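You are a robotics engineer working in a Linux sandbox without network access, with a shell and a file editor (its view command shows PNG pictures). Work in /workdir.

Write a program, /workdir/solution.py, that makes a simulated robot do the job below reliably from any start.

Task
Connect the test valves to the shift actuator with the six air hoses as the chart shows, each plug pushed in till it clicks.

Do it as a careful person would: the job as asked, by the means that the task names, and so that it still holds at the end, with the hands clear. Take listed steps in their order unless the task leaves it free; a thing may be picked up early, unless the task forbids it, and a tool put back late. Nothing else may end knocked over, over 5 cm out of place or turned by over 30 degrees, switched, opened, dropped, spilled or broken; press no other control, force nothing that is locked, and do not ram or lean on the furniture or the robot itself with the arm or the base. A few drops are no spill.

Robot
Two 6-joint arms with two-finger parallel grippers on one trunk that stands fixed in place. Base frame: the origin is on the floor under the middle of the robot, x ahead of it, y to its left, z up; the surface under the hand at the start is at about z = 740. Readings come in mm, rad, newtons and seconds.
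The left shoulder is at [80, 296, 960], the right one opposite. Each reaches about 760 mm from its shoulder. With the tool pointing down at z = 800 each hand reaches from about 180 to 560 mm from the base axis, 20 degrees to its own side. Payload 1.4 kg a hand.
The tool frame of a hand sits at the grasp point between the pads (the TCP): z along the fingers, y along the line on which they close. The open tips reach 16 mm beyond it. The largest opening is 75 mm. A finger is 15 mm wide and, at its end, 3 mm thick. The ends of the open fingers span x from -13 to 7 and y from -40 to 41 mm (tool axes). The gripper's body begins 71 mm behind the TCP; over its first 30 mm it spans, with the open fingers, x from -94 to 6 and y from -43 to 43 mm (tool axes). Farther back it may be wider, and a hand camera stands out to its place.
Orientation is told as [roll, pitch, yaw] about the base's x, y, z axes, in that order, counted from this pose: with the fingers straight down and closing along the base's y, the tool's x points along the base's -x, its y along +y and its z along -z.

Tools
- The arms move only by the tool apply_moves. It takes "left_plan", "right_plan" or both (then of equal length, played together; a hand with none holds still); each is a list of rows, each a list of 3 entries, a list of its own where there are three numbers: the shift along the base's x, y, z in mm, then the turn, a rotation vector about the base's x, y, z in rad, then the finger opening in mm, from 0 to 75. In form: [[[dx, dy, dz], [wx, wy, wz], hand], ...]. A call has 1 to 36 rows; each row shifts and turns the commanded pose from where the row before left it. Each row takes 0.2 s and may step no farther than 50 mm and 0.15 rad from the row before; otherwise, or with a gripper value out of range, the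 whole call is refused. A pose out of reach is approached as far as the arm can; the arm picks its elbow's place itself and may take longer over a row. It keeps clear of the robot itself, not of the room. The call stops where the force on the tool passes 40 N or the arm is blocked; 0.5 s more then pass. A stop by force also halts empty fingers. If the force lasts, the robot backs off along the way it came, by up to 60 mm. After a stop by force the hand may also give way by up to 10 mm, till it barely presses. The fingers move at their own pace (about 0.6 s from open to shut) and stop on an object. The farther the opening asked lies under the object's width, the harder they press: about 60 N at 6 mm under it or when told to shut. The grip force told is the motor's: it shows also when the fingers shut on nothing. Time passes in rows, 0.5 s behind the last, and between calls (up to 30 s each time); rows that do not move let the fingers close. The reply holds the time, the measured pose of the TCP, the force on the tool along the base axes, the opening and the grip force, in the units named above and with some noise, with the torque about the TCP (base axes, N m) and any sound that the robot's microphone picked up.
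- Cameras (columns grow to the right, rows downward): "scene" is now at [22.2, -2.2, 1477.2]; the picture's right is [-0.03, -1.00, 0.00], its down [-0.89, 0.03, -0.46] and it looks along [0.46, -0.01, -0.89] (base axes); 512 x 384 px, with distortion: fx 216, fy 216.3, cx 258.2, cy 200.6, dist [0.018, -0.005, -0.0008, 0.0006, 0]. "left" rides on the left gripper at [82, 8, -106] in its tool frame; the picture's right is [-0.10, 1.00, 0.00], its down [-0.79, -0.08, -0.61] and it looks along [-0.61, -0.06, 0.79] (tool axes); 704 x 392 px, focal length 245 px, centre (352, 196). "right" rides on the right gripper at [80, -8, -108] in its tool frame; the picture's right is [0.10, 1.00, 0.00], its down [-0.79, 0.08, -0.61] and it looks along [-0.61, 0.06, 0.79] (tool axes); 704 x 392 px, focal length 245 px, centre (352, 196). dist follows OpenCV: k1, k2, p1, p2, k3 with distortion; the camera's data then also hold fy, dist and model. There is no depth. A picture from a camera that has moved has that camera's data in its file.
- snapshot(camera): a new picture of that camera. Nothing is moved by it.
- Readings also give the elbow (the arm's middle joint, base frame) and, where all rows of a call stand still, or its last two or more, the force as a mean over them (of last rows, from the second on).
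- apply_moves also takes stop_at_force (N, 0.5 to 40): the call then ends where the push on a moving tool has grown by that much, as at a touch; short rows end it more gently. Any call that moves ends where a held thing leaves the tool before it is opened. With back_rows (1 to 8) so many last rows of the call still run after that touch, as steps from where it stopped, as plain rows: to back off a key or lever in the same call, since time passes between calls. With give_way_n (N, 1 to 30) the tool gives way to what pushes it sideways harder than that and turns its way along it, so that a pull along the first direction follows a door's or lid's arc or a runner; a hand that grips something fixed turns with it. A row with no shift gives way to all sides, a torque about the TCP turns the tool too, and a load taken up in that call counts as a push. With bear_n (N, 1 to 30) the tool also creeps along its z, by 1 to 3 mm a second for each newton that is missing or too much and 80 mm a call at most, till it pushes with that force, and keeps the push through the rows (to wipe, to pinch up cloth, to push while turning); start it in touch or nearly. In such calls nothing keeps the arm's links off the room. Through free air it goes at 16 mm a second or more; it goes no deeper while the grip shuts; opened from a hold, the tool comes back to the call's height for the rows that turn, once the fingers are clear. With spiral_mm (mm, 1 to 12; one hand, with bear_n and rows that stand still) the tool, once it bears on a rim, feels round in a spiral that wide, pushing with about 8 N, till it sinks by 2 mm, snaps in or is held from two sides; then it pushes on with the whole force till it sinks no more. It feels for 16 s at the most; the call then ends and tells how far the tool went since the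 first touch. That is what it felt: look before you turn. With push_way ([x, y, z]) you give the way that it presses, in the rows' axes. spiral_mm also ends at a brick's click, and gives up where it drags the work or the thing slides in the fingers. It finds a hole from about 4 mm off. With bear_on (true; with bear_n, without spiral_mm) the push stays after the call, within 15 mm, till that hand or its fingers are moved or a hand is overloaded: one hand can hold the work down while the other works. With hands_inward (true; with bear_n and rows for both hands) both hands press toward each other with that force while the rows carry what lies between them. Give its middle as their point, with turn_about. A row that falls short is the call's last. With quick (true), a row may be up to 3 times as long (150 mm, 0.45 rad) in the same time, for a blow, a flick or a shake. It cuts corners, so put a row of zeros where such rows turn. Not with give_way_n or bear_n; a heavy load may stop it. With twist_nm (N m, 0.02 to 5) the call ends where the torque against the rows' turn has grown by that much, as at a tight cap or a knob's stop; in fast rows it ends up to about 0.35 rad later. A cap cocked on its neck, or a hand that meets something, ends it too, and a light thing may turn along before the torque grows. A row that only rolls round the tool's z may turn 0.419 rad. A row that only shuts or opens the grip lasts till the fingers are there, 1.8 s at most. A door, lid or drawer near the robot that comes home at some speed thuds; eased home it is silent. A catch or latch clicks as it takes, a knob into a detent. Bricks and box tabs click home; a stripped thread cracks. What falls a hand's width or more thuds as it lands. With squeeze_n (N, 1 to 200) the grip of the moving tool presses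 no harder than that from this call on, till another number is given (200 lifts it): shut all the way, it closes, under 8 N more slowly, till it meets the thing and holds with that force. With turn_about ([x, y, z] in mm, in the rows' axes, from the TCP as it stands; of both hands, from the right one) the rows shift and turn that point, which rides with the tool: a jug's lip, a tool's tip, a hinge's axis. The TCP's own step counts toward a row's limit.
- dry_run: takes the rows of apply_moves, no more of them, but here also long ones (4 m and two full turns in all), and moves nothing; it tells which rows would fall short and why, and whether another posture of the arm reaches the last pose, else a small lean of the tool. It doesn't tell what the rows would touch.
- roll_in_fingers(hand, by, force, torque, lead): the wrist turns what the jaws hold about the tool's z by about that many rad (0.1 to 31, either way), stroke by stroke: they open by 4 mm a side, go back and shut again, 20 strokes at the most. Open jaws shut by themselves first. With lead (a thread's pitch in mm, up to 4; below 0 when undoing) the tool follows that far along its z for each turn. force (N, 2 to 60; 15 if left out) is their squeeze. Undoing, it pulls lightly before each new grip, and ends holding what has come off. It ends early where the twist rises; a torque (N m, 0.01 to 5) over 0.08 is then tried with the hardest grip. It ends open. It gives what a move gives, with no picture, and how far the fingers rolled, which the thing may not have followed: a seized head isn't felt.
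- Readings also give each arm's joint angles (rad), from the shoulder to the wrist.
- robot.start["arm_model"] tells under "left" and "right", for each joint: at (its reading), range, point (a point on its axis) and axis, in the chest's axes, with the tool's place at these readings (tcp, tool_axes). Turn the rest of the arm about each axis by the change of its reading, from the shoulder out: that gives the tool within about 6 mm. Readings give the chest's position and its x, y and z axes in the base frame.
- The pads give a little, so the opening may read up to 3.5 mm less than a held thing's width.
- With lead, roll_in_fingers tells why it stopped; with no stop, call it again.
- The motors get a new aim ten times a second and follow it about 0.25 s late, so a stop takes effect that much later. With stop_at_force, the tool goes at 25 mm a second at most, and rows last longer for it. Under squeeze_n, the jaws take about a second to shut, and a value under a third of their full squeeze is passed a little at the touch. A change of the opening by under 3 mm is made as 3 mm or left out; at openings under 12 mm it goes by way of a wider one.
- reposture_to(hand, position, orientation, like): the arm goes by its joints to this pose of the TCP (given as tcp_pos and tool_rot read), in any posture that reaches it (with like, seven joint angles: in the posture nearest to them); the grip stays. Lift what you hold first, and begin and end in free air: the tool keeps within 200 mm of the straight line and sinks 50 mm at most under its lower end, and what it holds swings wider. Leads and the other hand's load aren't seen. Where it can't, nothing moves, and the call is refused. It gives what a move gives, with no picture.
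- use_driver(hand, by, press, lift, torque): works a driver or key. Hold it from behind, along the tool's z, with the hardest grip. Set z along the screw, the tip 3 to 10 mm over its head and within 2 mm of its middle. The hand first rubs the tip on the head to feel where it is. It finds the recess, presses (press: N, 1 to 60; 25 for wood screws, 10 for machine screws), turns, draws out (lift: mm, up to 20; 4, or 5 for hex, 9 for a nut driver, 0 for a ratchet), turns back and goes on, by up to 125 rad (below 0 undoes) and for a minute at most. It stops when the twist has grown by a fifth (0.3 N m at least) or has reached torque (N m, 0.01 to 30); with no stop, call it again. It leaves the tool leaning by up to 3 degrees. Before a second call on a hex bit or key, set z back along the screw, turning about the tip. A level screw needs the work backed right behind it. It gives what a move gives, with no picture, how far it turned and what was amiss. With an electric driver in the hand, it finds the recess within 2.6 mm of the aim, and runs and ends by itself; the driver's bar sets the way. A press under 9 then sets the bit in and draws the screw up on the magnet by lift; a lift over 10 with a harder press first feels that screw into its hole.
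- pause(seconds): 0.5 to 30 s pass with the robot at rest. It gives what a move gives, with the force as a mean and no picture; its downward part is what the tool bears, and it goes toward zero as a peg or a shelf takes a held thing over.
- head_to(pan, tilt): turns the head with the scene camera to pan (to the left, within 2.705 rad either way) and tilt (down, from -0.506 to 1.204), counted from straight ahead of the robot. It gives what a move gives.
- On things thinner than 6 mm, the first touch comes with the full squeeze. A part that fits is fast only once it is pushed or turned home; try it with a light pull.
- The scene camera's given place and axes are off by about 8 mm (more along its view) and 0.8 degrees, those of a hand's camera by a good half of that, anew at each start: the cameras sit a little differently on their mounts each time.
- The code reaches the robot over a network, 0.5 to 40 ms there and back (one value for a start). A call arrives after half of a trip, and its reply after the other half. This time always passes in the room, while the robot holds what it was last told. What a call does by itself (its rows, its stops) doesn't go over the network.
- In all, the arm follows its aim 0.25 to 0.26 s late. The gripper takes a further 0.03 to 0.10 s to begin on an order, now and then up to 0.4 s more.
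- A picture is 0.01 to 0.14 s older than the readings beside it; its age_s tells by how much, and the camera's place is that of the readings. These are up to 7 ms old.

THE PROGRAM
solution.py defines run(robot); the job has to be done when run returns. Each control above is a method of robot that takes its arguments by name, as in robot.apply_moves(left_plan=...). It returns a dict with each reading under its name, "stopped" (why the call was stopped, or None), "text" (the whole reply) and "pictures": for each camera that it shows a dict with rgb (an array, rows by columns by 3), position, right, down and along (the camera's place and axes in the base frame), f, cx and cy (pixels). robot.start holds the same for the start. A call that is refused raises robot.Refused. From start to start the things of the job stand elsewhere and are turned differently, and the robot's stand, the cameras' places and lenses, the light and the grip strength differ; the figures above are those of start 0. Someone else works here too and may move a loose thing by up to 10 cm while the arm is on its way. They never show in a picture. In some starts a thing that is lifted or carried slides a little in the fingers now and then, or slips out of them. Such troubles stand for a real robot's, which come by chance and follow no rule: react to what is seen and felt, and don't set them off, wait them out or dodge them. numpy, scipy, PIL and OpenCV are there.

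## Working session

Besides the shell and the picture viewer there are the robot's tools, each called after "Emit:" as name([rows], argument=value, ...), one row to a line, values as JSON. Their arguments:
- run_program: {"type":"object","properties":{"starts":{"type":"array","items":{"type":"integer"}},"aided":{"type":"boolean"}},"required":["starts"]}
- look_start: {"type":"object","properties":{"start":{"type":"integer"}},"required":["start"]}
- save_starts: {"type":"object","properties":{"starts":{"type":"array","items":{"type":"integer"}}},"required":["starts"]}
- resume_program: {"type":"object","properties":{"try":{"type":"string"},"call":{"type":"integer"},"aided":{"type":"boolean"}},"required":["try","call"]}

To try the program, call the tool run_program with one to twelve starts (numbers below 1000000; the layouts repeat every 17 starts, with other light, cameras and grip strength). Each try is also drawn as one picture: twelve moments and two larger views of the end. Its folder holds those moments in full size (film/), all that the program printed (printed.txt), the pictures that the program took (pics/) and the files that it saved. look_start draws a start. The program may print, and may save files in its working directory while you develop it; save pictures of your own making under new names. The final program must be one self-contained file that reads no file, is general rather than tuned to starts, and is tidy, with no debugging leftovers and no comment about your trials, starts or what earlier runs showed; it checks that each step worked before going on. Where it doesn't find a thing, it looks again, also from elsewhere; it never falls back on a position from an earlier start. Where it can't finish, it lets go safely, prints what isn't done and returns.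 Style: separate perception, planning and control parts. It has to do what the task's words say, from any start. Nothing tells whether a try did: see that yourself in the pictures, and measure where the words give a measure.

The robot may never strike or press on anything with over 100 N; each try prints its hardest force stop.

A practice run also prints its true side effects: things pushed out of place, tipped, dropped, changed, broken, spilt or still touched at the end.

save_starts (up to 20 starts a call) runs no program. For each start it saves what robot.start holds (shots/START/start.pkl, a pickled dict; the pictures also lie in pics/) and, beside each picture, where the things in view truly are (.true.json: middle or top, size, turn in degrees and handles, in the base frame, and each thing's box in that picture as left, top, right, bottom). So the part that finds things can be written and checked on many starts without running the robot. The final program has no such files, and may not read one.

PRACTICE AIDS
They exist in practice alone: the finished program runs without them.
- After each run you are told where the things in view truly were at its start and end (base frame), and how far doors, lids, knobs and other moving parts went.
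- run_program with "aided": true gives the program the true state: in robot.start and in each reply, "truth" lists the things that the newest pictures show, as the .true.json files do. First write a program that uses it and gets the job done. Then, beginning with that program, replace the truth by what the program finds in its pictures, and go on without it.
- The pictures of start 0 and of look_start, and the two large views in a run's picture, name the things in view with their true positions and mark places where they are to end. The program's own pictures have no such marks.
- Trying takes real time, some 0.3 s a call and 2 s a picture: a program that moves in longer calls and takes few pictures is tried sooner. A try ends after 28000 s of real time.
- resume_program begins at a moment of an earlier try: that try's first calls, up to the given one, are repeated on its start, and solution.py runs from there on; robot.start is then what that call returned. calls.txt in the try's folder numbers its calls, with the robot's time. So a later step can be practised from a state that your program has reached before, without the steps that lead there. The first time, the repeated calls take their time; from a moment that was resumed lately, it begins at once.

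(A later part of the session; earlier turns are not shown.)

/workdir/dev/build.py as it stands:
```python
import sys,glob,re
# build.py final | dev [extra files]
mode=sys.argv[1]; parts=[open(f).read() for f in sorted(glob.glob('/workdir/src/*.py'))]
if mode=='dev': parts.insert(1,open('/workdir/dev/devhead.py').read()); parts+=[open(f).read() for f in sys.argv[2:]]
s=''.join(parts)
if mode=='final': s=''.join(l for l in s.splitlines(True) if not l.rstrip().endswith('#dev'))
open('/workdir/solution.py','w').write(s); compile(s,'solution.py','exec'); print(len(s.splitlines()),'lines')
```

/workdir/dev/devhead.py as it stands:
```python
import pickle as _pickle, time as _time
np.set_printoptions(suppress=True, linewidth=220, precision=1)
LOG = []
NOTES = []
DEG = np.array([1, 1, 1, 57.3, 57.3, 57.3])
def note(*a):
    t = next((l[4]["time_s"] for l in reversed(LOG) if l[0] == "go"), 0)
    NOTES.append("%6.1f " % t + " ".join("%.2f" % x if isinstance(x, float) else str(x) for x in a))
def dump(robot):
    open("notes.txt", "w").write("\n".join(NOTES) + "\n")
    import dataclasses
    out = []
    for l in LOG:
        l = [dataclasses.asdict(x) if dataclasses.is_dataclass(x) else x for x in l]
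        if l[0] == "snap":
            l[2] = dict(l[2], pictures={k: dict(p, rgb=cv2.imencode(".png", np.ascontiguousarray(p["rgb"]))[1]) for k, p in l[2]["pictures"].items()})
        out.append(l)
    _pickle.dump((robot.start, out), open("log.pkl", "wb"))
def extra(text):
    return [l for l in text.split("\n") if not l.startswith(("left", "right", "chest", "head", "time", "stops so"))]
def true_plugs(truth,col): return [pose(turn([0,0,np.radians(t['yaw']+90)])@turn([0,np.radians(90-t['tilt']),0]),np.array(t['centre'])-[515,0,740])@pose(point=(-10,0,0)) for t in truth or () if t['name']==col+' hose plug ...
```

```bash
cd /workdir && python dev/build.py final && wc -l solution.py && awk 'length>120' solution.py | wc -l && grep -n "#dev\|truth\|pickle\|open(" solution.py | head; ls runs | tail -5; free -m
```

```text
2025 lines
2025 solution.py
0
045_start699
045_start702
045_start712
045_start716
045_start733
               total        used        free      shared  buff/cache   available
Mem:            3984         402        3047          13         798        3581
Swap:              0           0           0
```

```bash
cd /workdir && sed -n 1,420p solution.py
```

```text
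"""Connects the test valves to the shift actuator with six air hoses, as the chart shows.

Lengths are in mm, angles in rad, poses are 4x4 matrices in the base frame unless named otherwise.
The rig's frame lies on the table under the socket faces, midway between the two blocks:
x points into the sockets, y to the left, z up.

Perception finds the rig, the hands' true poses, the chart, the plugs and the courses of the hoses.
Planning picks the next plug, hand and grasp so that no hose gets buried or knotted.
Control takes that plug, leads it to its socket by sight and pushes till it clicks.
"""
import math
import random
from collections import Counter
from contextlib import suppress
from dataclasses import dataclass, replace
from functools import cache
from itertools import accumulate, chain, product, takewhile
from typing import NamedTuple

import cv2
import numpy as np
from scipy import ndimage
from scipy.optimize import linear_sum_assignment
from scipy.spatial.transform import Rotation

# ======================================================================================
# Geometry
# ======================================================================================

HANDS = ("left", "right")
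SIDE = {"left": 1, "right": -1}
TOOL_DOWN = np.diag([-1.0, 1.0, -1.0])
TABLE_Z = 740.0

VALVES = {1: 250.0, 2: 210.0, 3: 170.0, 4: 130.0, 5: 90.0, 6: 50.0}
PORTS = {"SPLIT A": -51.0, "SPLIT B": -89.0, "GEAR A": -131.0, "GEAR B": -169.0,
         "RANGE A": -211.0, "RANGE B": -249.0}
SOCKETS = (*VALVES.values(), *PORTS.values())
SOCKET_Z = 40.0
RIG_HALF_WIDTH = 292.0
TABLE_EDGE = -322.0


def unit(v):
    return np.asarray(v, float) / np.linalg.norm(v)


def turn(rotvec):
    return cv2.Rodrigues(np.asarray(rotvec, float))[0]


def rotvec_of(matrix):
    axis = (matrix - matrix.T)[[2, 0, 1], [1, 2, 0]]
    size = math.hypot(*axis)
    return axis * math.atan2(size, matrix.trace() - 1) / size if size > 1e-12 else cv2.Rodrigues(matrix)[0].ravel()


def pose(axes=np.eye(3), point=(0, 0, 0)):
    result = np.eye(4)
    result[:3, :3], result[:3, 3] = axes, point
    return result


def inverse(frame):
    return pose(frame[:3, :3].T, -frame[:3, :3].T @ frame[:3, 3])


def carry(frame, points):
    return np.asarray(points, float) @ frame[:3, :3].T + frame[:3, 3]


def nudged(frame, step):
    """The frame shifted by step[:3] and turned about its own origin by step[3:], in its parent's axes."""
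    return pose(turn(step[3:]) @ frame[:3, :3], frame[:3, 3] + step[:3])


def step_between(start, end):
    return np.r_[end[:3, 3] - start[:3, 3], rotvec_of(end[:3, :3] @ start[:3, :3].T)]


def shifted(frame, x=0.0, y=0.0, z=0.0):
    return pose(frame[:3, :3], frame[:3, 3] + [x, y, z])


def tool_at(point, pitch, yaw=0.0):
    """A tool pose with the fingers raised forward from straight down by `pitch`."""
    return pose(turn([0, 0, yaw]) @ turn([0, -pitch, 0]) @ TOOL_DOWN, point)


def grid(xs, ys, z):
    """Points in a level plane, a row for each y."""
    return np.stack(np.broadcast_arrays(*np.meshgrid(xs, ys), z), -1).astype(float)


def robust_fit(misfit, start, spread, outlier, centre=None, rounds=6):
    """Gauss-Newton fit. misfit(x) is in standard deviations and counts less beyond `outlier`;
    x is drawn toward `centre` within `spread`. Returns x and the information matrix of the data."""
    x = np.array(start, float)
    spread = np.asarray(spread, float)
    centre = x.copy() if centre is None else centre
    for _ in range(rounds):
        error = misfit(x)
        slopes = np.array([(misfit(x + d) - error) / d.sum() for d in np.diag(spread * 1e-3)]).T
        weighted = slopes.T / (1 + (error / outlier) ** 2)
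        information = weighted @ slopes
        change = np.linalg.solve(information + np.diag(spread ** -2), weighted @ error + (x - centre) / spread ** 2)
        x -= change
        if np.max(np.abs(change / spread)) < 1e-3:
            break
    return x, information


# ======================================================================================
# Perception
# ======================================================================================

class Picture:
    """A camera picture with the pose of its camera (x right, y down, z along the view)."""

    def __init__(self, data):
        self.rgb = np.ascontiguousarray(data["rgb"][..., :3])
        self.gray = cv2.cvtColor(self.rgb, cv2.COLOR_RGB2GRAY).astype(np.float32)
        self.focal = np.array([data["f"], data.get("fy", data["f"])])
        self.centre = np.array([data["cx"], data["cy"]]) - 0.5
        self.radial = np.array(data.get("dist", (0, 0)), float)[:2]
        axes = np.array([data["right"], data["down"], data["along"]], float).T
        self.camera = pose(Rotation.from_matrix(axes).as_matrix(), data["position"])

    def pixels(self, points, camera=None):
        """Where points show; those behind the camera land far outside the picture."""
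        local = carry(inverse(self.camera if camera is None else camera), points)
        flat = local[..., :2] / np.maximum(local[..., 2:], 1e-3)
        if self.radial.any():
            square = np.minimum((flat ** 2).sum(-1, keepdims=True), 3.0)
            flat = flat * (1 + self.radial[0] * square + self.radial[1] * square ** 2)
        return flat * self.focal + self.centre

    def rays(self, pixels):
        """Directions of view in the camera's axes, for a lens without distortion."""
        flat = (np.asarray(pixels, float) - self.centre) / self.focal
        return np.concatenate([flat, np.ones_like(flat[..., :1])], -1)

    def holds(self, pixels, margin=0):
        height, width = self.gray.shape
        return ((pixels > margin) & (pixels < [width - 1 - margin, height - 1 - margin])).all(-1)


def sample(image, pixels, outside=0.0):
    at = np.clip(pixels, -1e4, 1e4).astype(np.float32)
    return cv2.remap(image, at[..., 0], at[..., 1], cv2.INTER_LINEAR, borderValue=(outside,) * 4)


def hsv_of(rgb):
    """Hue in degrees from -60 (purple) on, saturation and value."""
    hue, saturation, value = cv2.split(cv2.cvtColor(np.float32(rgb) / 255, cv2.COLOR_RGB2HSV))
    return (hue + 60) % 360 - 60, saturation, value


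def lettering(text, width, height, stroke):
    """The text as an ink map that just fills width by height pixels."""
    sheet = np.zeros((200, 120 * len(text) + 100), np.uint8)
    cv2.putText(sheet, text, (30, 150), cv2.FONT_HERSHEY_SIMPLEX, 4, 255, stroke, cv2.LINE_AA)
    x, y, w, h = cv2.boundingRect(sheet)
    return cv2.resize(sheet[y:y + h, x:x + w], (width, height), interpolation=cv2.INTER_AREA) / np.float32(255)


def peak_offset(before, at, after):
    return 0.5 * (before - after) / min(before - 2 * at + after, -1e-9)


@dataclass
class FaceFix:
    """A camera's pose in the rig's frame, as found from the socket faces."""
    camera: np.ndarray
    information: np.ndarray
    marks: int
    score: float


class FaceTracker:
    """Finds a hand camera's pose from the holes and the lettering on the two socket faces."""

    SCALE, LEFT, TOP = 2.0, 320.0, 92.0
    WORDS = (("TEST", 203.2, 162.3, 13.0, 24.7), ("VALVES", 157.6, 96.8, 13.0, 24.7),
             ("SPLIT", -44.3, -95.6, 12.6, 25.8), ("GEAR", -124.2, -175.7, 12.6, 25.8),
             ("RANGE", -204.6, -255.4, 14.0, 24.4))

    def __init__(self):
        self.drawing = cv2.GaussianBlur(self._draw(), (0, 0), 1.0)
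        self.marks = [(y, SOCKET_Z, 7, 7) for y in SOCKETS] + [(y, 60.5, 7, 8.5) for y in SOCKETS]
        self.marks += [(y, 19, 11, 7) for y in (193, 172, 148, 128, 107, -57, -83, -137, -163, -217, -243)]

    def _draw(self):
        fine = 4 * self.SCALE
        sheet = np.full((int(110 * fine), int(640 * fine)), 110, np.float32)

        def box(left, right, low, high):
            return sheet[round((self.TOP - high) * fine):round((self.TOP - low) * fine),
                         round((self.LEFT - left) * fine):round((self.LEFT - right) * fine)]

        def write(text, area, tone, stroke):
            area += (tone - area) * lettering(text, *area.shape[::-1], stroke)

        box(292, -292, 4, 11)[:] = box(-33, -267, 11, 70)[:] = 25
        box(274, 26, 11, 70)[:] = 150
        for middle in (-70, -150, -230):
            box(middle + 37, middle - 37, 11, 70)[:] = 80
        for y, name in zip(SOCKETS, "123456ABABAB"):
            cv2.circle(sheet, (round((self.LEFT - y) * fine), round((self.TOP - SOCKET_Z) * fine)),
                       round(3.4 * fine), 25, -1)
            half = 3.0 if name == "1" else 4.2
            write(name, box(y + half, y - half, 52.4, 68.0), 30 if y > 0 else 200, 26)
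        for text, *area in self.WORDS:
            write(text, box(*area), 40 if area[0] > 0 else 190, 18)
        return cv2.resize(sheet, None, fx=0.25, fy=0.25, interpolation=cv2.INTER_AREA)

    def _to_picture(self, picture, camera, scale, border=0):
        """Homography from the pixels of a flat view of the faces to those of the picture."""
        lens = np.diag([*picture.focal, 1.0])
        lens[:2, 2] = picture.centre
        plane = np.array([[0, 0, 0], [-1 / scale, 0, self.LEFT + border - 0.5 / scale],
                          [0, -1 / scale, self.TOP + border - 0.5 / scale]])
        plane[:, 2] -= camera[:3, 3]
        return lens @ camera[:3, :3].T @ plane

    def _flat_view(self, picture, camera, scale, border=0):
        size = (int((640 + 2 * border) * scale), int((110 + 2 * border) * scale))
        return cv2.warpPerspective(picture.gray, self._to_picture(picture, camera, scale, border), size,
                                   flags=cv2.INTER_LINEAR | cv2.WARP_INVERSE_MAP, borderValue=-1e4)

    def _in_sight(self, camera, y):
        sight = np.array([0, y, SOCKET_Z]) - camera[:3, 3]
        return sight[0] > 0.3 * np.linalg.norm(sight) and sight @ camera[:3, 2] > 30

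    def _guesses(self, picture, camera, reach, count):
        """Poses that each bring one socket's whole column onto a likely match, with that socket's y."""
        view = self._flat_view(picture, camera, 1.0, reach)
        view[view < 0] = 100
        drawing = cv2.resize(self.drawing, None, fx=1 / self.SCALE, fy=1 / self.SCALE, interpolation=cv2.INTER_AREA)
        found = []
        for y in filter(lambda y: self._in_sight(camera, y), SOCKETS):
            column, row = int(self.LEFT - y - 16), int(self.TOP - 68)
            scores = cv2.matchTemplate(view[row:row + 56 + 2 * reach, column:column + 32 + 2 * reach],
                                       drawing[row:row + 56, column:column + 32], cv2.TM_CCOEFF_NORMED)
            for _ in range(2):
                _, score, _, (u, v) = cv2.minMaxLoc(scores)
                cv2.circle(scores, (u, v), 12, -1, -1)
                wanted = np.array([0, y, SOCKET_Z]) - camera[:3, 3]
                seen = wanted - [0, u - reach, v - reach]
                found.append((score, y, nudged(camera, np.r_[0, 0, 0, np.cross(unit(seen), unit(wanted))])))
        return [(guess, y) for _, y, guess in sorted(found, key=lambda f: -f[0])[:count]]

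    def _match(self, picture, camera, search, near, within):
        """The marks that show within `search` mm of their places: points, pixels and scores."""
        view = self._flat_view(picture, camera, self.SCALE)
        to_picture = self._to_picture(picture, camera, self.SCALE)
        pad = int(search * self.SCALE)
        points, pixels, scores = [], [], []
        for y, z, half_width, half_height in self.marks:
            u0, u1, v0, v1 = (round(c * self.SCALE) for c in (self.LEFT - y - half_width, self.LEFT - y + half_width,
                                                              self.TOP - z - half_height, self.TOP - z + half_height))
            window = view[v0 - pad:v1 + pad, u0 - pad:u1 + pad]
            if abs(y - near) > within or not self._in_sight(camera, y) or window.min() < 0:
                continue
            match = cv2.matchTemplate(window, self.drawing[v0:v1, u0:u1], cv2.TM_CCOEFF_NORMED)
            _, score, _, (u, v) = cv2.minMaxLoc(match)
            if score > 0.6 and 0 < u < 2 * pad and 0 < v < 2 * pad:
                spot = to_picture @ [(u0 + u1 - 1) / 2 + u - pad + peak_offset(*match[v, u - 1:u + 2]),
                                     (v0 + v1 - 1) / 2 + v - pad + peak_offset(*match[v - 1:v + 2, u]), 1]
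                points.append((0, y, z))
                pixels.append(spot[:2] / spot[2])
                scores.append(score)
        return np.array(points, float), np.array(pixels), np.array(scores)

    def _grow(self, picture, expected, spread, camera, near):
        """Fits the pose to the marks round one socket, then to more and more of them."""
        for search, within in ((5, 50), (5, 100), (4, 200), (3, 700), (2, 700)):
            points, pixels, scores = self._match(picture, camera, search, near, within)
            if len(points) < 2:
                continue
            noise = (0.15 + 1.2 * (1 - scores))[:, None] * (search / 2)
            step, information = robust_fit(
                lambda s: ((picture.pixels(points, nudged(expected, s)) - pixels) / noise).ravel(),
                step_between(expected, camera), spread, 2.0, centre=np.zeros(6))
            camera = nudged(expected, step)
        if len(points) < 5:
            return None
        good = np.linalg.norm(picture.pixels(points, camera) - pixels, axis=1) < 1.0
        return FaceFix(camera, information, int(good.sum()), float((scores[good] ** 3).sum()))

    def locate(self, picture, expected, settled):
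        """The camera's pose in the rig's frame or None; `settled` tells that `expected` is good to a few mm."""
        spread = np.repeat([4.0, 0.015] if settled else [12.0, 0.06], 3)
        guesses = self._guesses(picture, expected, *((12, 3) if settled else (50, 8)))
        fixes = [self._grow(picture, expected, spread, guess, y) for guess, y in guesses]
        best = max(filter(None, fixes), key=lambda fix: fix.score, default=None)
        return best if best and best.marks >= (8 if settled else 14) else None


FINGER_END = np.array([10.0, 38.5, 14.5])


def nominal_mount(hand):
    """The hand camera's pose in the tool frame, as built."""
    place = np.array([80.0, 8.0 * SIDE[hand], -108.0])
    along, right = unit(-place), unit([-0.1 * SIDE[hand], 1, 0])
    return pose(np.array([right, np.cross(along, right), along]).T, place)


def find_mount(hand, pictures):
    """The hand camera's pose in the tool frame, from the wide open fingers, which stay dark in all pictures."""
    zoom, top, left = 4, 105, 235
    brightest = np.max([picture.gray for picture in pictures], 0)[top:top + 115, left:left + 234]
    brightest = cv2.resize(brightest, None, fx=zoom, fy=zoom, interpolation=cv2.INTER_CUBIC)
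    dark = np.percentile(brightest, 4)
    blobs, _ = ndimage.label(brightest < dark + 0.4 * (np.median(brightest[:30 * zoom]) - dark))
    ends = []
    for roots in np.array_split(blobs[-1], 2):
        if not roots.any():
            return None
        rows, columns = np.nonzero(blobs == np.bincount(roots[roots > 0]).argmax())
        end = rows < rows.min() + 2.5 * zoom
        ends.append((np.array([columns[end].mean(), rows[end].mean()]) + 0.5) / zoom - 0.5 + [left, top])
    mount, points = nominal_mount(hand), FINGER_END * [[1, -1, 1], [1, 1, 1]]

    def misfit(shift):
        return (pictures[0].pixels(points, nudged(mount, np.r_[shift, 0, 0, 0])) - ends).ravel()

    shift, _ = robust_fit(misfit, np.zeros(3), [20] * 3, 100)
    if np.abs(misfit(shift)).max() > 2.5 or np.linalg.norm(shift) > 25:
        return None
    return nudged(mount, np.r_[shift, 0, 0, 0])



def rig_pattern():
    """Points on the two blocks and round them, and how bright each is."""
    spots = [(x, y, 6, 35) for x in (12, 35, 58) for y in (17, -17)]
    spots += [(x, y, 70, 50) for x in (16, 50) for y in (-110, -190)]
    for y in VALVES.values():
        spots += [(47, y, 80, 40), (68, y, 80, 40), (57, y - 20, 70, 100), (0, y - 20, 45, 150), (0, y, 28, 140)]
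    for y in PORTS.values():
        spots += [(0, y, 45, 70), (0, y, 28, 70), (50, y, 62, 110)]
    for y in SOCKETS:
        spots += [(8, y, 70, 190), (25, y, 70, 180), (-5, y, 4, 60), (-25, y, 0, 110)]
    return np.array(spots, float)[:, :3], np.array(spots, float)[:, 3]


def find_rig(picture):
    """The rig's rough pose from a scene picture, or None."""
    points, tones = rig_pattern()
    gray, tones = cv2.GaussianBlur(picture.gray, (0, 0), 0.8), unit(tones - tones.mean())
    x, y, yaw = 550.0, 0.0, 0.0
    for step, count in ((9.0, 25), (2.0, 5)):
        steps = step * np.arange(-count, count + 1)
        places = grid(x + steps, y + steps, TABLE_Z).reshape(-1, 3)
        found = []
        for angle in yaw + steps[abs(steps) < 120] / RIG_HALF_WIDTH:
            seen = sample(gray, picture.pixels(places[:, None] + points @ turn([0, 0, angle]).T))
            scores = seen @ tones / (seen.std(1) + 5) / np.sqrt(len(tones))
            found.append((scores.max(), *places[scores.argmax(), :2], angle))
        score, x, y, yaw = max(found)
    return pose(turn([0, 0, yaw]), (x, y, TABLE_Z)) if score > 0.7 else None


# The chart is read in a flat view: each row is ROW high, and its three columns span these pixels.
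ROW, NUMBERS, BAR, NAMES = 40, (15, 85), (100, 300), (308, 440)
BY_HUE = ("red", "orange", "yellow", "green", "blue")


def coloured_bars(rgb):
    """The bars that stand on white paper in an upright picture, from the top down: their corners and hues."""
    hue, saturation, value = hsv_of(rgb)
    paper, bars = (saturation < 0.25) & (value > 0.45), []
    for low, high, lettering_gap in ((-25, 12, 25), (12, 150, 3), (190, 260, 25)):
        vivid = (saturation > 0.35) & (value > 0.3) & (hue > low) & (hue <= high)
        blobs, _ = ndimage.label(ndimage.binary_closing(vivid, np.ones((1, lettering_gap))))
        for number in np.flatnonzero(np.bincount(blobs.ravel())[1:] > 300) + 1:
            blob = blobs == number
            spots = np.argwhere(blob)[:, ::-1].astype(np.float32)
            size = cv2.minAreaRect(spots)[1]
            rim = ndimage.binary_dilation(blob, iterations=3) & ~ndimage.binary_dilation(blob, iterations=2)
            if 3 < max(size) / min(size) < 14 and paper[rim].mean() > 0.8:
                corners = [spots[(spots @ way).argmax()] for way in ((-1, -1), (1, -1), (1, 1), (-1, 1))]
                bars.append((np.array(corners), hue[blob & vivid].mean()))
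    middle = np.median([corners[:, 0].mean() for corners, _ in bars] or 0)
    return sorted((bar for bar in bars if bar[0][0, 0] < middle < bar[0][1, 0]), key=lambda bar: bar[0][:, 1].mean())


def likeness(cell, texts):
    """How much the dark print in a cell looks like each of the texts. A last letter counts as much as a word."""
    ink = np.clip((np.percentile(cell, 80) - cell) / max(np.ptp(cell), 1.0) - 0.15, 0, 1)
    x, y, width, height = cv2.boundingRect(ndimage.binary_opening(ink > 0.2, np.ones((6, 1))).astype(np.uint8))
    words = [text.split() for text in texts]
    spans = [(x, width)] if len(words[0]) == 1 else [(x, width - 18), (x + width - 13, 13)]
    if min(spans[0][1], height) < 4:
        return np.zeros(len(texts))

    def match(word, left, wide):
        letters = cv2.GaussianBlur(np.pad(lettering(word, wide, height, 26), 1), (0, 0), 1.2)
        window = np.pad(ink, 3)[y:y + height + 6, left:left + wide + 6]
        return cv2.matchTemplate(window, letters, cv2.TM_CCOEFF_NORMED).max()

    return np.array([np.mean([match(word, *span) for word, span in zip(text, spans)]) for text in words])


def read_column(flat, left, right, texts):
    """Which of the texts stands in each row, each of them once, and how well that matches."""
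    scores = np.array([likeness(row[4:-4, left:right], texts) for row in np.split(flat, len(texts))])
    rows, choice = linear_sum_assignment(scores, maximize=True)
    return [texts[index] for index in choice], scores[rows, choice].min()


def read_chart(picture):
    """For each colour the y of its valve and of its port, or None if the chart doesn't show whole."""
    upright = np.s_[::-1, ::-1] if picture.camera[2, 1] > 0 else np.s_[:]
    bars, readings = coloured_bars(picture.rgb[upright]), [(0.0, None)]
    if len(bars) != len(BY_HUE):
        return None
    colours = [BY_HUE[rank] for rank in np.argsort(np.argsort([hue for _, hue in bars]))]
```

Emit:
run_program(starts=[850,851,852,853,854,855,856,857,858])

```text
start 850: the program ran to its end; ended at 931 s after 498 calls; force stops 0; side effects: none; picture: runs/046_start850/film.png
truly, at the start (base frame, mm): blue air hose middle [344.0, 191.0, 743.0]; blue hose plug middle [475.0, 220.0, 748.0], turned -95.0 degrees; blue hose plug middle [468.0, 140.0, 748.0], turned -95.0 degrees; green air hose middle [303.0, -62.0, 744.0]; green hose plug middle [430.0, -28.0, 748.0], turned -95.0 degrees; green hose plug middle [429.0, -108.0, 748.0], turned -92.0 degrees; red air hose middle [388.0, 360.0, 743.0]; red hose plug middle [506.0, 423.0, 748.0], turned -79.0 degrees; red hose plug middle [521.0, 344.0, 748.0], turned -79.0 degrees; yellow air hose middle [332.0, -168.0, 743.0]; yellow hose plug middle [464.0, -149.0, 748.0], turned -99.0 degrees; yellow hose plug middle [451.0, -228.0, 748.0], turned -99.0 degrees; white air hose middle [327.0, 12.0, 744.0]; white hose plug middle [435.0, 89.0, 748.0], turned -71.0 degrees; white hose plug middle [460.0, 12.0, 748.0], turned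 -77.0 degrees; orange air hose middle [251.0, -400.0, 743.0]
truly, at the end (base frame, mm): blue air hose middle [420.0, 110.0, 758.0]; blue hose plug middle [508.0, 250.0, 780.0], turned -90.0 degrees; blue hose plug middle [508.0, -51.0, 780.0], turned -90.0 degrees; green air hose middle [455.0, 34.0, 764.0]; green hose plug middle [508.0, 209.0, 780.0], turned -82.0 degrees; green hose plug middle [508.0, -131.0, 780.0], turned -91.0 degrees; red air hose middle [409.0, 42.0, 770.0]; red hose plug middle [508.0, -89.0, 780.0], turned -90.0 degrees; red hose plug middle [508.0, 170.0, 780.0], turned -90.0 degrees; yellow air hose middle [428.0, -34.0, 758.0]; yellow hose plug middle [508.0, 130.0, 780.0], turned -90.0 degrees; yellow hose plug middle [508.0, -211.0, 780.0], turned -91.0 degrees; white air hose middle [455.0, -59.0, 772.0]; white hose plug middle [508.0, 90.0, 780.0], turned -90.0 degrees; white hose plug middle [508.0, -249.0, 780.0], turned -92.0 degrees; orange air hose middle [406.0, -61.0, 774.0]
All six hoses are connected.

start 851: the program ran to its end; ended at 778 s after 437 calls; force stops 0; side effects: none; picture: runs/046_start851/film.png
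truly, at the start (base frame, mm): blue air hose middle [319.0, 184.0, 743.0]; blue hose plug middle [449.0, 216.0, 748.0], turned -94.0 degrees; blue hose plug middle [444.0, 136.0, 748.0], turned -94.0 degrees; green air hose middle [347.0, 23.0, 743.0]; green hose plug middle [477.0, 54.0, 748.0], turned -94.0 degrees; green hose plug middle [471.0, -26.0, 748.0], turned -94.0 degrees; red air hose middle [434.0, 317.0, 743.0]; red hose plug middle [517.0, 421.0, 748.0], turned -56.0 degrees; red hose plug middle [562.0, 355.0, 748.0], turned -56.0 degrees; yellow air hose middle [268.0, -106.0, 743.0]; yellow hose plug middle [400.0, -82.0, 748.0], turned -97.0 degrees; yellow hose plug middle [390.0, -162.0, 748.0], turned -97.0 degrees; white air hose middle [251.0, 148.0, 744.0]; white hose plug middle [381.0, 177.0, 748.0], turned -95.0 degrees; white hose plug middle [374.0, 98.0, 748.0], turned -95.0 degrees; orange air hose middle [256.0, -369.0, 743.0]
truly, at the end (base frame, mm): blue air hose middle [409.0, 99.0, 758.0]; blue hose plug middle [508.0, 250.0, 780.0], turned -90.0 degrees; blue hose plug middle [508.0, -51.0, 780.0], turned -90.0 degrees; green air hose middle [431.0, 29.0, 762.0]; green hose plug middle [508.0, 210.0, 780.0], turned -90.0 degrees; green hose plug middle [508.0, -131.0, 780.0], turned -90.0 degrees; red air hose middle [409.0, 43.0, 772.0]; red hose plug middle [508.0, -89.0, 780.0], turned -90.0 degrees; red hose plug middle [508.0, 170.0, 780.0], turned -90.0 degrees; yellow air hose middle [423.0, -40.0, 757.0]; yellow hose plug middle [508.0, 130.0, 780.0], turned -89.0 degrees; yellow hose plug middle [508.0, -211.0, 780.0], turned -91.0 degrees; white air hose middle [426.0, -68.0, 761.0]; white hose plug middle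 [508.0, 90.0, 780.0], turned -90.0 degrees; white hose plug middle [508.0, -249.0, 780.0], turned -92.0 degrees; orange air hose middle [414.0, -64.0, 764.0]
All six hoses are connected.

start 852: the program ran to its end; ended at 919 s after 496 calls; force stops 0; side effects: none; picture: runs/046_start852/film.png
truly, at the start (base frame, mm): blue air hose middle [301.0, 136.0, 744.0]; blue hose plug middle [421.0, 216.0, 748.0], turned -70.0 degrees; blue hose plug middle [420.0, 137.0, 748.0], turned -70.0 degrees; green air hose middle [287.0, -45.0, 744.0]; green hose plug middle [420.0, -29.0, 748.0], turned -98.0 degrees; green hose plug middle [406.0, -103.0, 748.0], turned -101.0 degrees; red air hose middle [341.0, 315.0, 743.0]; red hose plug middle [469.0, 355.0, 748.0], turned -90.0 degrees; red hose plug middle [469.0, 275.0, 748.0], turned -90.0 degrees; yellow air hose middle [348.0, -102.0, 743.0]; yellow hose plug middle [477.0, -67.0, 748.0], turned -93.0 degrees; yellow hose plug middle [474.0, -147.0, 748.0], turned -93.0 degrees; white air hose middle [307.0, 48.0, 744.0]; white hose plug middle [429.0, 91.0, 748.0], turned -86.0 degrees; white hose plug middle [440.0, 15.0, 748.0], turned -90.0 degrees; orange air hose middle [275.0, -233.0, 743.0]
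truly, at the end (base frame, mm): blue air hose middle [409.0, 98.0, 759.0]; blue hose plug middle [508.0, 250.0, 780.0], turned -90.0 degrees; blue hose plug middle [508.0, -51.0, 780.0], turned -90.0 degrees; green air hose middle [431.0, 31.0, 763.0]; green hose plug middle [508.0, 210.0, 780.0], turned -90.0 degrees; green hose plug middle [508.0, -131.0, 780.0], turned -90.0 degrees; red air hose middle [410.0, 42.0, 770.0]; red hose plug middle [508.0, -89.0, 780.0], turned -90.0 degrees; red hose plug middle [508.0, 170.0, 780.0], turned -90.0 degrees; yellow air hose middle [423.0, -45.0, 758.0]; yellow hose plug middle [508.0, 130.0, 780.0], turned -90.0 degrees; yellow hose plug middle [508.0, -211.0, 780.0], turned -90.0 degrees; white air hose middle [428.0, -67.0, 764.0]; white hose plug middle [508.0, 90.0, 780.0], turned -90.0 degrees; white hose plug middle [508.0, -249.0, 780.0], turned -92.0 degrees; orange air hose middle [415.0, -65.0, 761.0]
All six hoses are connected.

start 853: the program ran to its end; ended at 794 s after 432 calls; force stops 0; side effects: none; picture: runs/046_start853/film.png
truly, at the start (base frame, mm): blue air hose middle [293.0, 80.0, 744.0]; blue hose plug middle [410.0, 143.0, 748.0], turned -84.0 degrees; blue hose plug middle [425.0, 64.0, 748.0], turned -81.0 degrees; green air hose middle [281.0, -95.0, 743.0]; green hose plug middle [380.0, -5.0, 748.0], turned -65.0 degrees; green hose plug middle [413.0, -78.0, 748.0], turned -65.0 degrees; red air hose middle [353.0, 379.0, 743.0]; red hose plug middle [486.0, 390.0, 748.0], turned -102.0 degrees; red hose plug middle [468.0, 312.0, 748.0], turned -102.0 degrees; yellow air hose middle [250.0, -207.0, 743.0]; yellow hose plug middle [367.0,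 -142.0, 748.0], turned -78.0 degrees; yellow hose plug middle [383.0, -220.0, 748.0], turned -78.0 degrees; white air hose middle [303.0, 155.0, 743.0]; white hose plug middle [435.0, 180.0, 748.0], turned -98.0 degrees; white hose plug middle [423.0, 102.0, 748.0], turned -89.0 degrees; orange air hose middle [345.0, -361.0, 743.0]
truly, at the end (base frame, mm): blue air hose middle [415.0, 103.0, 754.0]; blue hose plug middle [508.0, 250.0, 780.0], turned -90.0 degrees; blue hose plug middle [508.0, -51.0, 780.0], turned -90.0 degrees; green air hose middle [425.0, 39.0, 757.0]; green hose plug middle [508.0, 210.0, 780.0], turned -90.0 degrees; green hose plug middle [508.0, -131.0, 780.0], turned -90.0 degrees; red air hose middle [408.0, 43.0, 771.0]; red hose plug middle [508.0, -89.0, 780.0], turned -90.0 degrees; red hose plug middle [508.0, 170.0, 780.0], turned -90.0 degrees; yellow air hose middle [422.0, -40.0, 761.0]; yellow hose plug middle [508.0, 130.0, 780.0], turned -90.0 degrees; yellow hose plug middle [508.0, -211.0, 780.0], turned -90.0 degrees; white air hose middle [423.0, -79.0, 758.0]; white hose plug middle [508.0, 90.0, 780.0], turned -90.0 degrees; white hose plug middle [508.0, -249.0, 780.0], turned -90.0 degrees; orange air hose middle [413.0, -64.0, 765.0]
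All six hoses are connected.

start 854: the program ran to its end; ended at 1102 s after 645 calls; force stops 0; side effects: none; picture: runs/046_start854/film.png
truly, at the start (base frame, mm): blue air hose middle [331.0, 97.0, 743.0]; blue hose plug middle [459.0, 135.0, 748.0], turned -91.0 degrees; blue hose plug middle [457.0, 55.0, 748.0], turned -91.0 degrees; green air hose middle [343.0, -78.0, 743.0]; green hose plug middle [464.0, -22.0, 748.0], turned -82.0 degrees; green hose plug middle [474.0, -101.0, 748.0], turned -82.0 degrees; red air hose middle [263.0, 339.0, 743.0]; red hose plug middle [396.0, 346.0, 748.0], turned -105.0 degrees; red hose plug middle [376.0, 268.0, 748.0], turned -104.0 degrees; yellow air hose middle [314.0, -198.0, 743.0]; yellow hose plug middle [436.0, -145.0, 748.0], turned -84.0 degrees; yellow hose plug middle [444.0, -225.0, 748.0], turned -84.0 degrees; white air hose middle [333.0, 153.0, 744.0]; white hose plug middle [466.0, 171.0, 748.0], turned -101.0 degrees; white hose plug middle [451.0, 92.0, 748.0], turned -100.0 degrees; orange air hose middle [329.0, -353.0, 743.0]
truly, at the end (base frame, mm): blue air hose middle [409.0, 99.0, 758.0]; blue hose plug middle [508.0, 250.0, 780.0], turned -90.0 degrees; blue hose plug middle [508.0, -51.0, 780.0], turned -90.0 degrees; green air hose middle [423.0, 39.0, 763.0]; green hose plug middle [508.0, 210.0, 780.0], turned -90.0 degrees; green hose plug middle [508.0, -131.0, 780.0], turned -91.0 degrees; red air hose middle [427.0, 43.0, 774.0]; red hose plug middle [508.0, -89.0, 780.0], turned -90.0 degrees; red hose plug middle [508.0, 170.0, 780.0], turned -90.0 degrees; yellow air hose middle [434.0, -61.0, 769.0]; yellow hose plug middle [508.0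, 130.0, 780.0], turned -89.0 degrees; yellow hose plug middle [508.0, -211.0, 780.0], turned -91.0 degrees; white air hose middle [424.0, -75.0, 760.0]; white hose plug middle [508.0, 90.0, 780.0], turned -89.0 degrees; white hose plug middle [508.0, -249.0, 780.0], turned -90.0 degrees; orange air hose middle [417.0, -90.0, 764.0]
All six hoses are connected.

start 855: the program ran to its end; ended at 1075 s after 614 calls; force stops 2, the hardest at 50 N; side effects: none; picture: runs/046_start855/film.png
truly, at the start (base frame, mm): blue air hose middle [285.0, 169.0, 744.0]; blue hose plug middle [411.0, 215.0, 748.0], turned -87.0 degrees; blue hose plug middle [414.0, 137.0, 748.0], turned -91.0 degrees; green air hose middle [321.0, -82.0, 743.0]; green hose plug middle [446.0, -33.0, 748.0], turned -86.0 degrees; green hose plug middle [451.0, -113.0, 748.0], turned -86.0 degrees; red air hose middle [361.0, 373.0, 743.0]; red hose plug middle [494.0, 358.0, 748.0], turned -114.0 degrees; red hose plug middle [461.0, 285.0, 748.0], turned -114.0 degrees; yellow air hose middle [301.0, -200.0, 743.0]; yellow hose plug middle [427.0, -155.0, 748.0], turned -87.0 degrees; yellow hose plug middle [430.0, -235.0, 748.0], turned -87.0 degrees; white air hose middle [287.0, 75.0, 744.0]; white hose plug middle [420.0, 87.0, 748.0], turned -99.0 degrees; white hose plug middle [404.0, 9.0, 748.0], turned -101.0 degrees; orange air hose middle [308.0, -355.0, 743.0]
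truly, at the end (base frame, mm): blue air hose middle [441.0, 112.0, 761.0]; blue hose plug middle [508.0, 250.0, 780.0], turned -90.0 degrees; blue hose plug middle [508.0, -51.0, 780.0], turned -90.0 degrees; green air hose middle [454.0, 51.0, 762.0]; green hose plug middle [508.0, 210.0, 780.0], turned -90.0 degrees; green hose plug middle [508.0, -131.0, 780.0], turned -91.0 degrees; red air hose middle [460.0, 58.0, 765.0]; red hose plug middle [508.0, -89.0, 780.0], turned -91.0 degrees; red hose plug middle [508.0, 170.0, 780.0], turned -90.0 degrees; yellow air hose middle [423.0, -41.0, 757.0]; yellow hose plug middle [508.0, 130.0, 780.0], turned -90.0 degrees; yellow hose plug middle [508.0, -211.0, 780.0], turned -91.0 degrees; white air hose middle [476.0, -54.0, 776.0]; white hose plug middle [507.0, 89.0, 780.0], turned -88.0 degrees; white hose plug middle [508.0, -249.0, 780.0], turned -91.0 degrees; orange air hose middle [406.0, -63.0, 773.0]
All six hoses are connected.

start 856: the program ran to its end; ended at 1639 s after 996 calls; force stops 0; side effects: none; picture: runs/046_start856/film.png
truly, at the start (base frame, mm): blue air hose middle [276.0, 212.0, 743.0]; blue hose plug middle [407.0, 235.0, 748.0], turned -98.0 degrees; blue hose plug middle [397.0, 155.0, 748.0], turned -98.0 degrees; green air hose middle [253.0, 57.0, 743.0]; green hose plug middle [386.0, 65.0, 748.0], turned -104.0 degrees; green hose plug middle [367.0, -12.0, 748.0], turned -104.0 degrees; red air hose middle [327.0, 399.0, 743.0]; red hose plug middle [461.0, 401.0, 748.0], turned -107.0 degrees; red hose plug middle [438.0, 324.0, 748.0], turned -107.0 degrees; yellow air hose middle [341.0, -66.0, 743.0]; yellow hose plug middle [474.0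, -55.0, 748.0], turned -103.0 degrees; yellow hose plug middle [457.0, -133.0, 748.0], turned -103.0 degrees; white air hose middle [343.0, 96.0, 744.0]; white hose plug middle [468.0, 143.0, 748.0], turned -90.0 degrees; white hose plug middle [468.0, 63.0, 748.0], turned -90.0 degrees; orange air hose middle [335.0, -256.0, 743.0]
truly, at the end (base frame, mm): blue air hose middle [433.0, 92.0, 767.0]; blue hose plug middle [508.0, 250.0, 780.0], turned -90.0 degrees; blue hose plug middle [506.0, -51.0, 780.0], turned -89.0 degrees; green air hose middle [424.0, 36.0, 754.0]; green hose plug middle [508.0, 210.0, 780.0], turned -90.0 degrees; green hose plug middle [504.0, -131.0, 779.0], turned -90.0 degrees; red air hose middle [409.0, 42.0, 769.0]; red hose plug middle [508.0, -89.0, 780.0], turned -90.0 degrees; red hose plug middle [508.0, 170.0, 780.0], turned -90.0 degrees; yellow air hose middle [423.0, -45.0, 765.0]; yellow hose plug middle [508.0, 130.0, 780.0], turned -91.0 degrees; yellow hose plug middle [508.0, -211.0, 780.0], turned -90.0 degrees; white air hose middle [486.0, -61.0, 780.0]; white hose plug middle [507.0, 89.0, 780.0], turned -88.0 degrees; white hose plug middle [507.0, -249.0, 780.0], turned -92.0 degrees; orange air hose middle [392.0, -61.0, 759.0]
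Not seen to be connected: GEAR A

start 857: the program ran to its end; ended at 778 s after 441 calls; force stops 0; side effects: none; picture: runs/046_start857/film.png
truly, at the start (base frame, mm): blue air hose middle [342.0, 203.0, 743.0]; blue hose plug middle [475.0, 216.0, 748.0], turned -102.0 degrees; blue hose plug middle [458.0, 137.0, 748.0], turned -102.0 degrees; green air hose middle [319.0, -10.0, 744.0]; green hose plug middle [445.0, -24.0, 748.0], turned -115.0 degrees; green hose plug middle [427.0, -95.0, 748.0], turned -114.0 degrees; red air hose middle [380.0, 387.0, 743.0]; red hose plug middle [505.0, 340.0, 748.0], turned -128.0 degrees; red hose plug middle [456.0, 277.0, 748.0], turned -128.0 degrees; yellow air hose middle [341.0, -200.0, 743.0]; yellow hose plug middle [462.0, -143.0, 748.0], turned -83.0 degrees; yellow hose plug middle [472.0, -223.0, 748.0], turned -83.0 degrees; white air hose middle [335.0, 74.0, 744.0]; white hose plug middle [466.0, 98.0, 748.0], turned -95.0 degrees; white hose plug middle [457.0, 19.0, 748.0], turned -100.0 degrees; orange air hose middle [320.0, -360.0, 743.0]
truly, at the end (base frame, mm): blue air hose middle [409.0, 99.0, 757.0]; blue hose plug middle [508.0, 250.0, 780.0], turned -90.0 degrees; blue hose plug middle [508.0, -51.0, 780.0], turned -90.0 degrees; green air hose middle [423.0, 40.0, 761.0]; green hose plug middle [508.0, 210.0, 780.0], turned -90.0 degrees; green hose plug middle [508.0, -131.0, 780.0], turned -90.0 degrees; red air hose middle [417.0, 38.0, 773.0]; red hose plug middle [508.0, -89.0, 780.0], turned -90.0 degrees; red hose plug middle [508.0, 170.0, 780.0], turned -90.0 degrees; yellow air hose middle [422.0, -42.0, 762.0]; yellow hose plug middle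 [508.0, 130.0, 780.0], turned -90.0 degrees; yellow hose plug middle [508.0, -211.0, 780.0], turned -90.0 degrees; white air hose middle [423.0, -78.0, 758.0]; white hose plug middle [508.0, 90.0, 780.0], turned -90.0 degrees; white hose plug middle [508.0, -249.0, 780.0], turned -91.0 degrees; orange air hose middle [407.0, -62.0, 774.0]
All six hoses are connected.

start 858: the program ran to its end; ended at 1438 s after 796 calls; force stops 0; side effects: none; picture: runs/046_start858/film.png
truly, at the start (base frame, mm): blue air hose middle [345.0, 252.0, 743.0]; blue hose plug middle [465.0, 311.0, 748.0], turned -80.0 degrees; blue hose plug middle [477.0, 232.0, 748.0], turned -81.0 degrees; green air hose middle [252.0, 17.0, 743.0]; green hose plug middle [383.0, 39.0, 748.0], turned -98.0 degrees; green hose plug middle [372.0, -40.0, 748.0], turned -98.0 degrees; red air hose middle [419.0, 354.0, 743.0]; red hose plug middle [538.0, 414.0, 748.0], turned -81.0 degrees; red hose plug middle [551.0, 335.0, 748.0], turned -81.0 degrees; yellow air hose middle [355.0, -137.0, 744.0]; yellow hose plug middle [475.0, -69.0, 748.0], turned -106.0 degrees; yellow hose plug middle [453.0, -146.0, 748.0], turned -106.0 degrees; white air hose middle [293.0, 127.0, 743.0]; white hose plug middle [412.0, 187.0, 748.0], turned -81.0 degrees; white hose plug middle [424.0, 108.0, 748.0], turned -81.0 degrees; orange air hose middle [270.0, -274.0, 743.0]
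truly, at the end (base frame, mm): blue air hose middle [419.0, 97.0, 770.0]; blue hose plug middle [508.0, -51.0, 780.0], turned -90.0 degrees; blue hose plug middle [508.0, 250.0, 780.0], turned -90.0 degrees; green air hose middle [449.0, 32.0, 764.0]; green hose plug middle [506.0, 210.0, 780.0], turned -90.0 degrees; green hose plug middle [507.0, -131.0, 780.0], turned -90.0 degrees; red air hose middle [403.0, 47.0, 770.0]; red hose plug middle [508.0, -89.0, 780.0], turned -90.0 degrees; red hose plug middle [508.0, 170.0, 780.0], turned -90.0 degrees; yellow air hose middle [445.0, -32.0, 768.0]; yellow hose plug middle [508.0, 130.0, 780.0], turned 93.0 degrees; yellow hose plug middle [508.0, -211.0, 780.0], turned -91.0 degrees; white air hose middle [459.0, -63.0, 766.0]; white hose plug middle [507.0, -249.0, 780.0], turned -91.0 degrees; white hose plug middle [507.0, 90.0, 780.0], turned -90.0 degrees; orange air hose middle [409.0, -53.0, 756.0]
All six hoses are connected.
```

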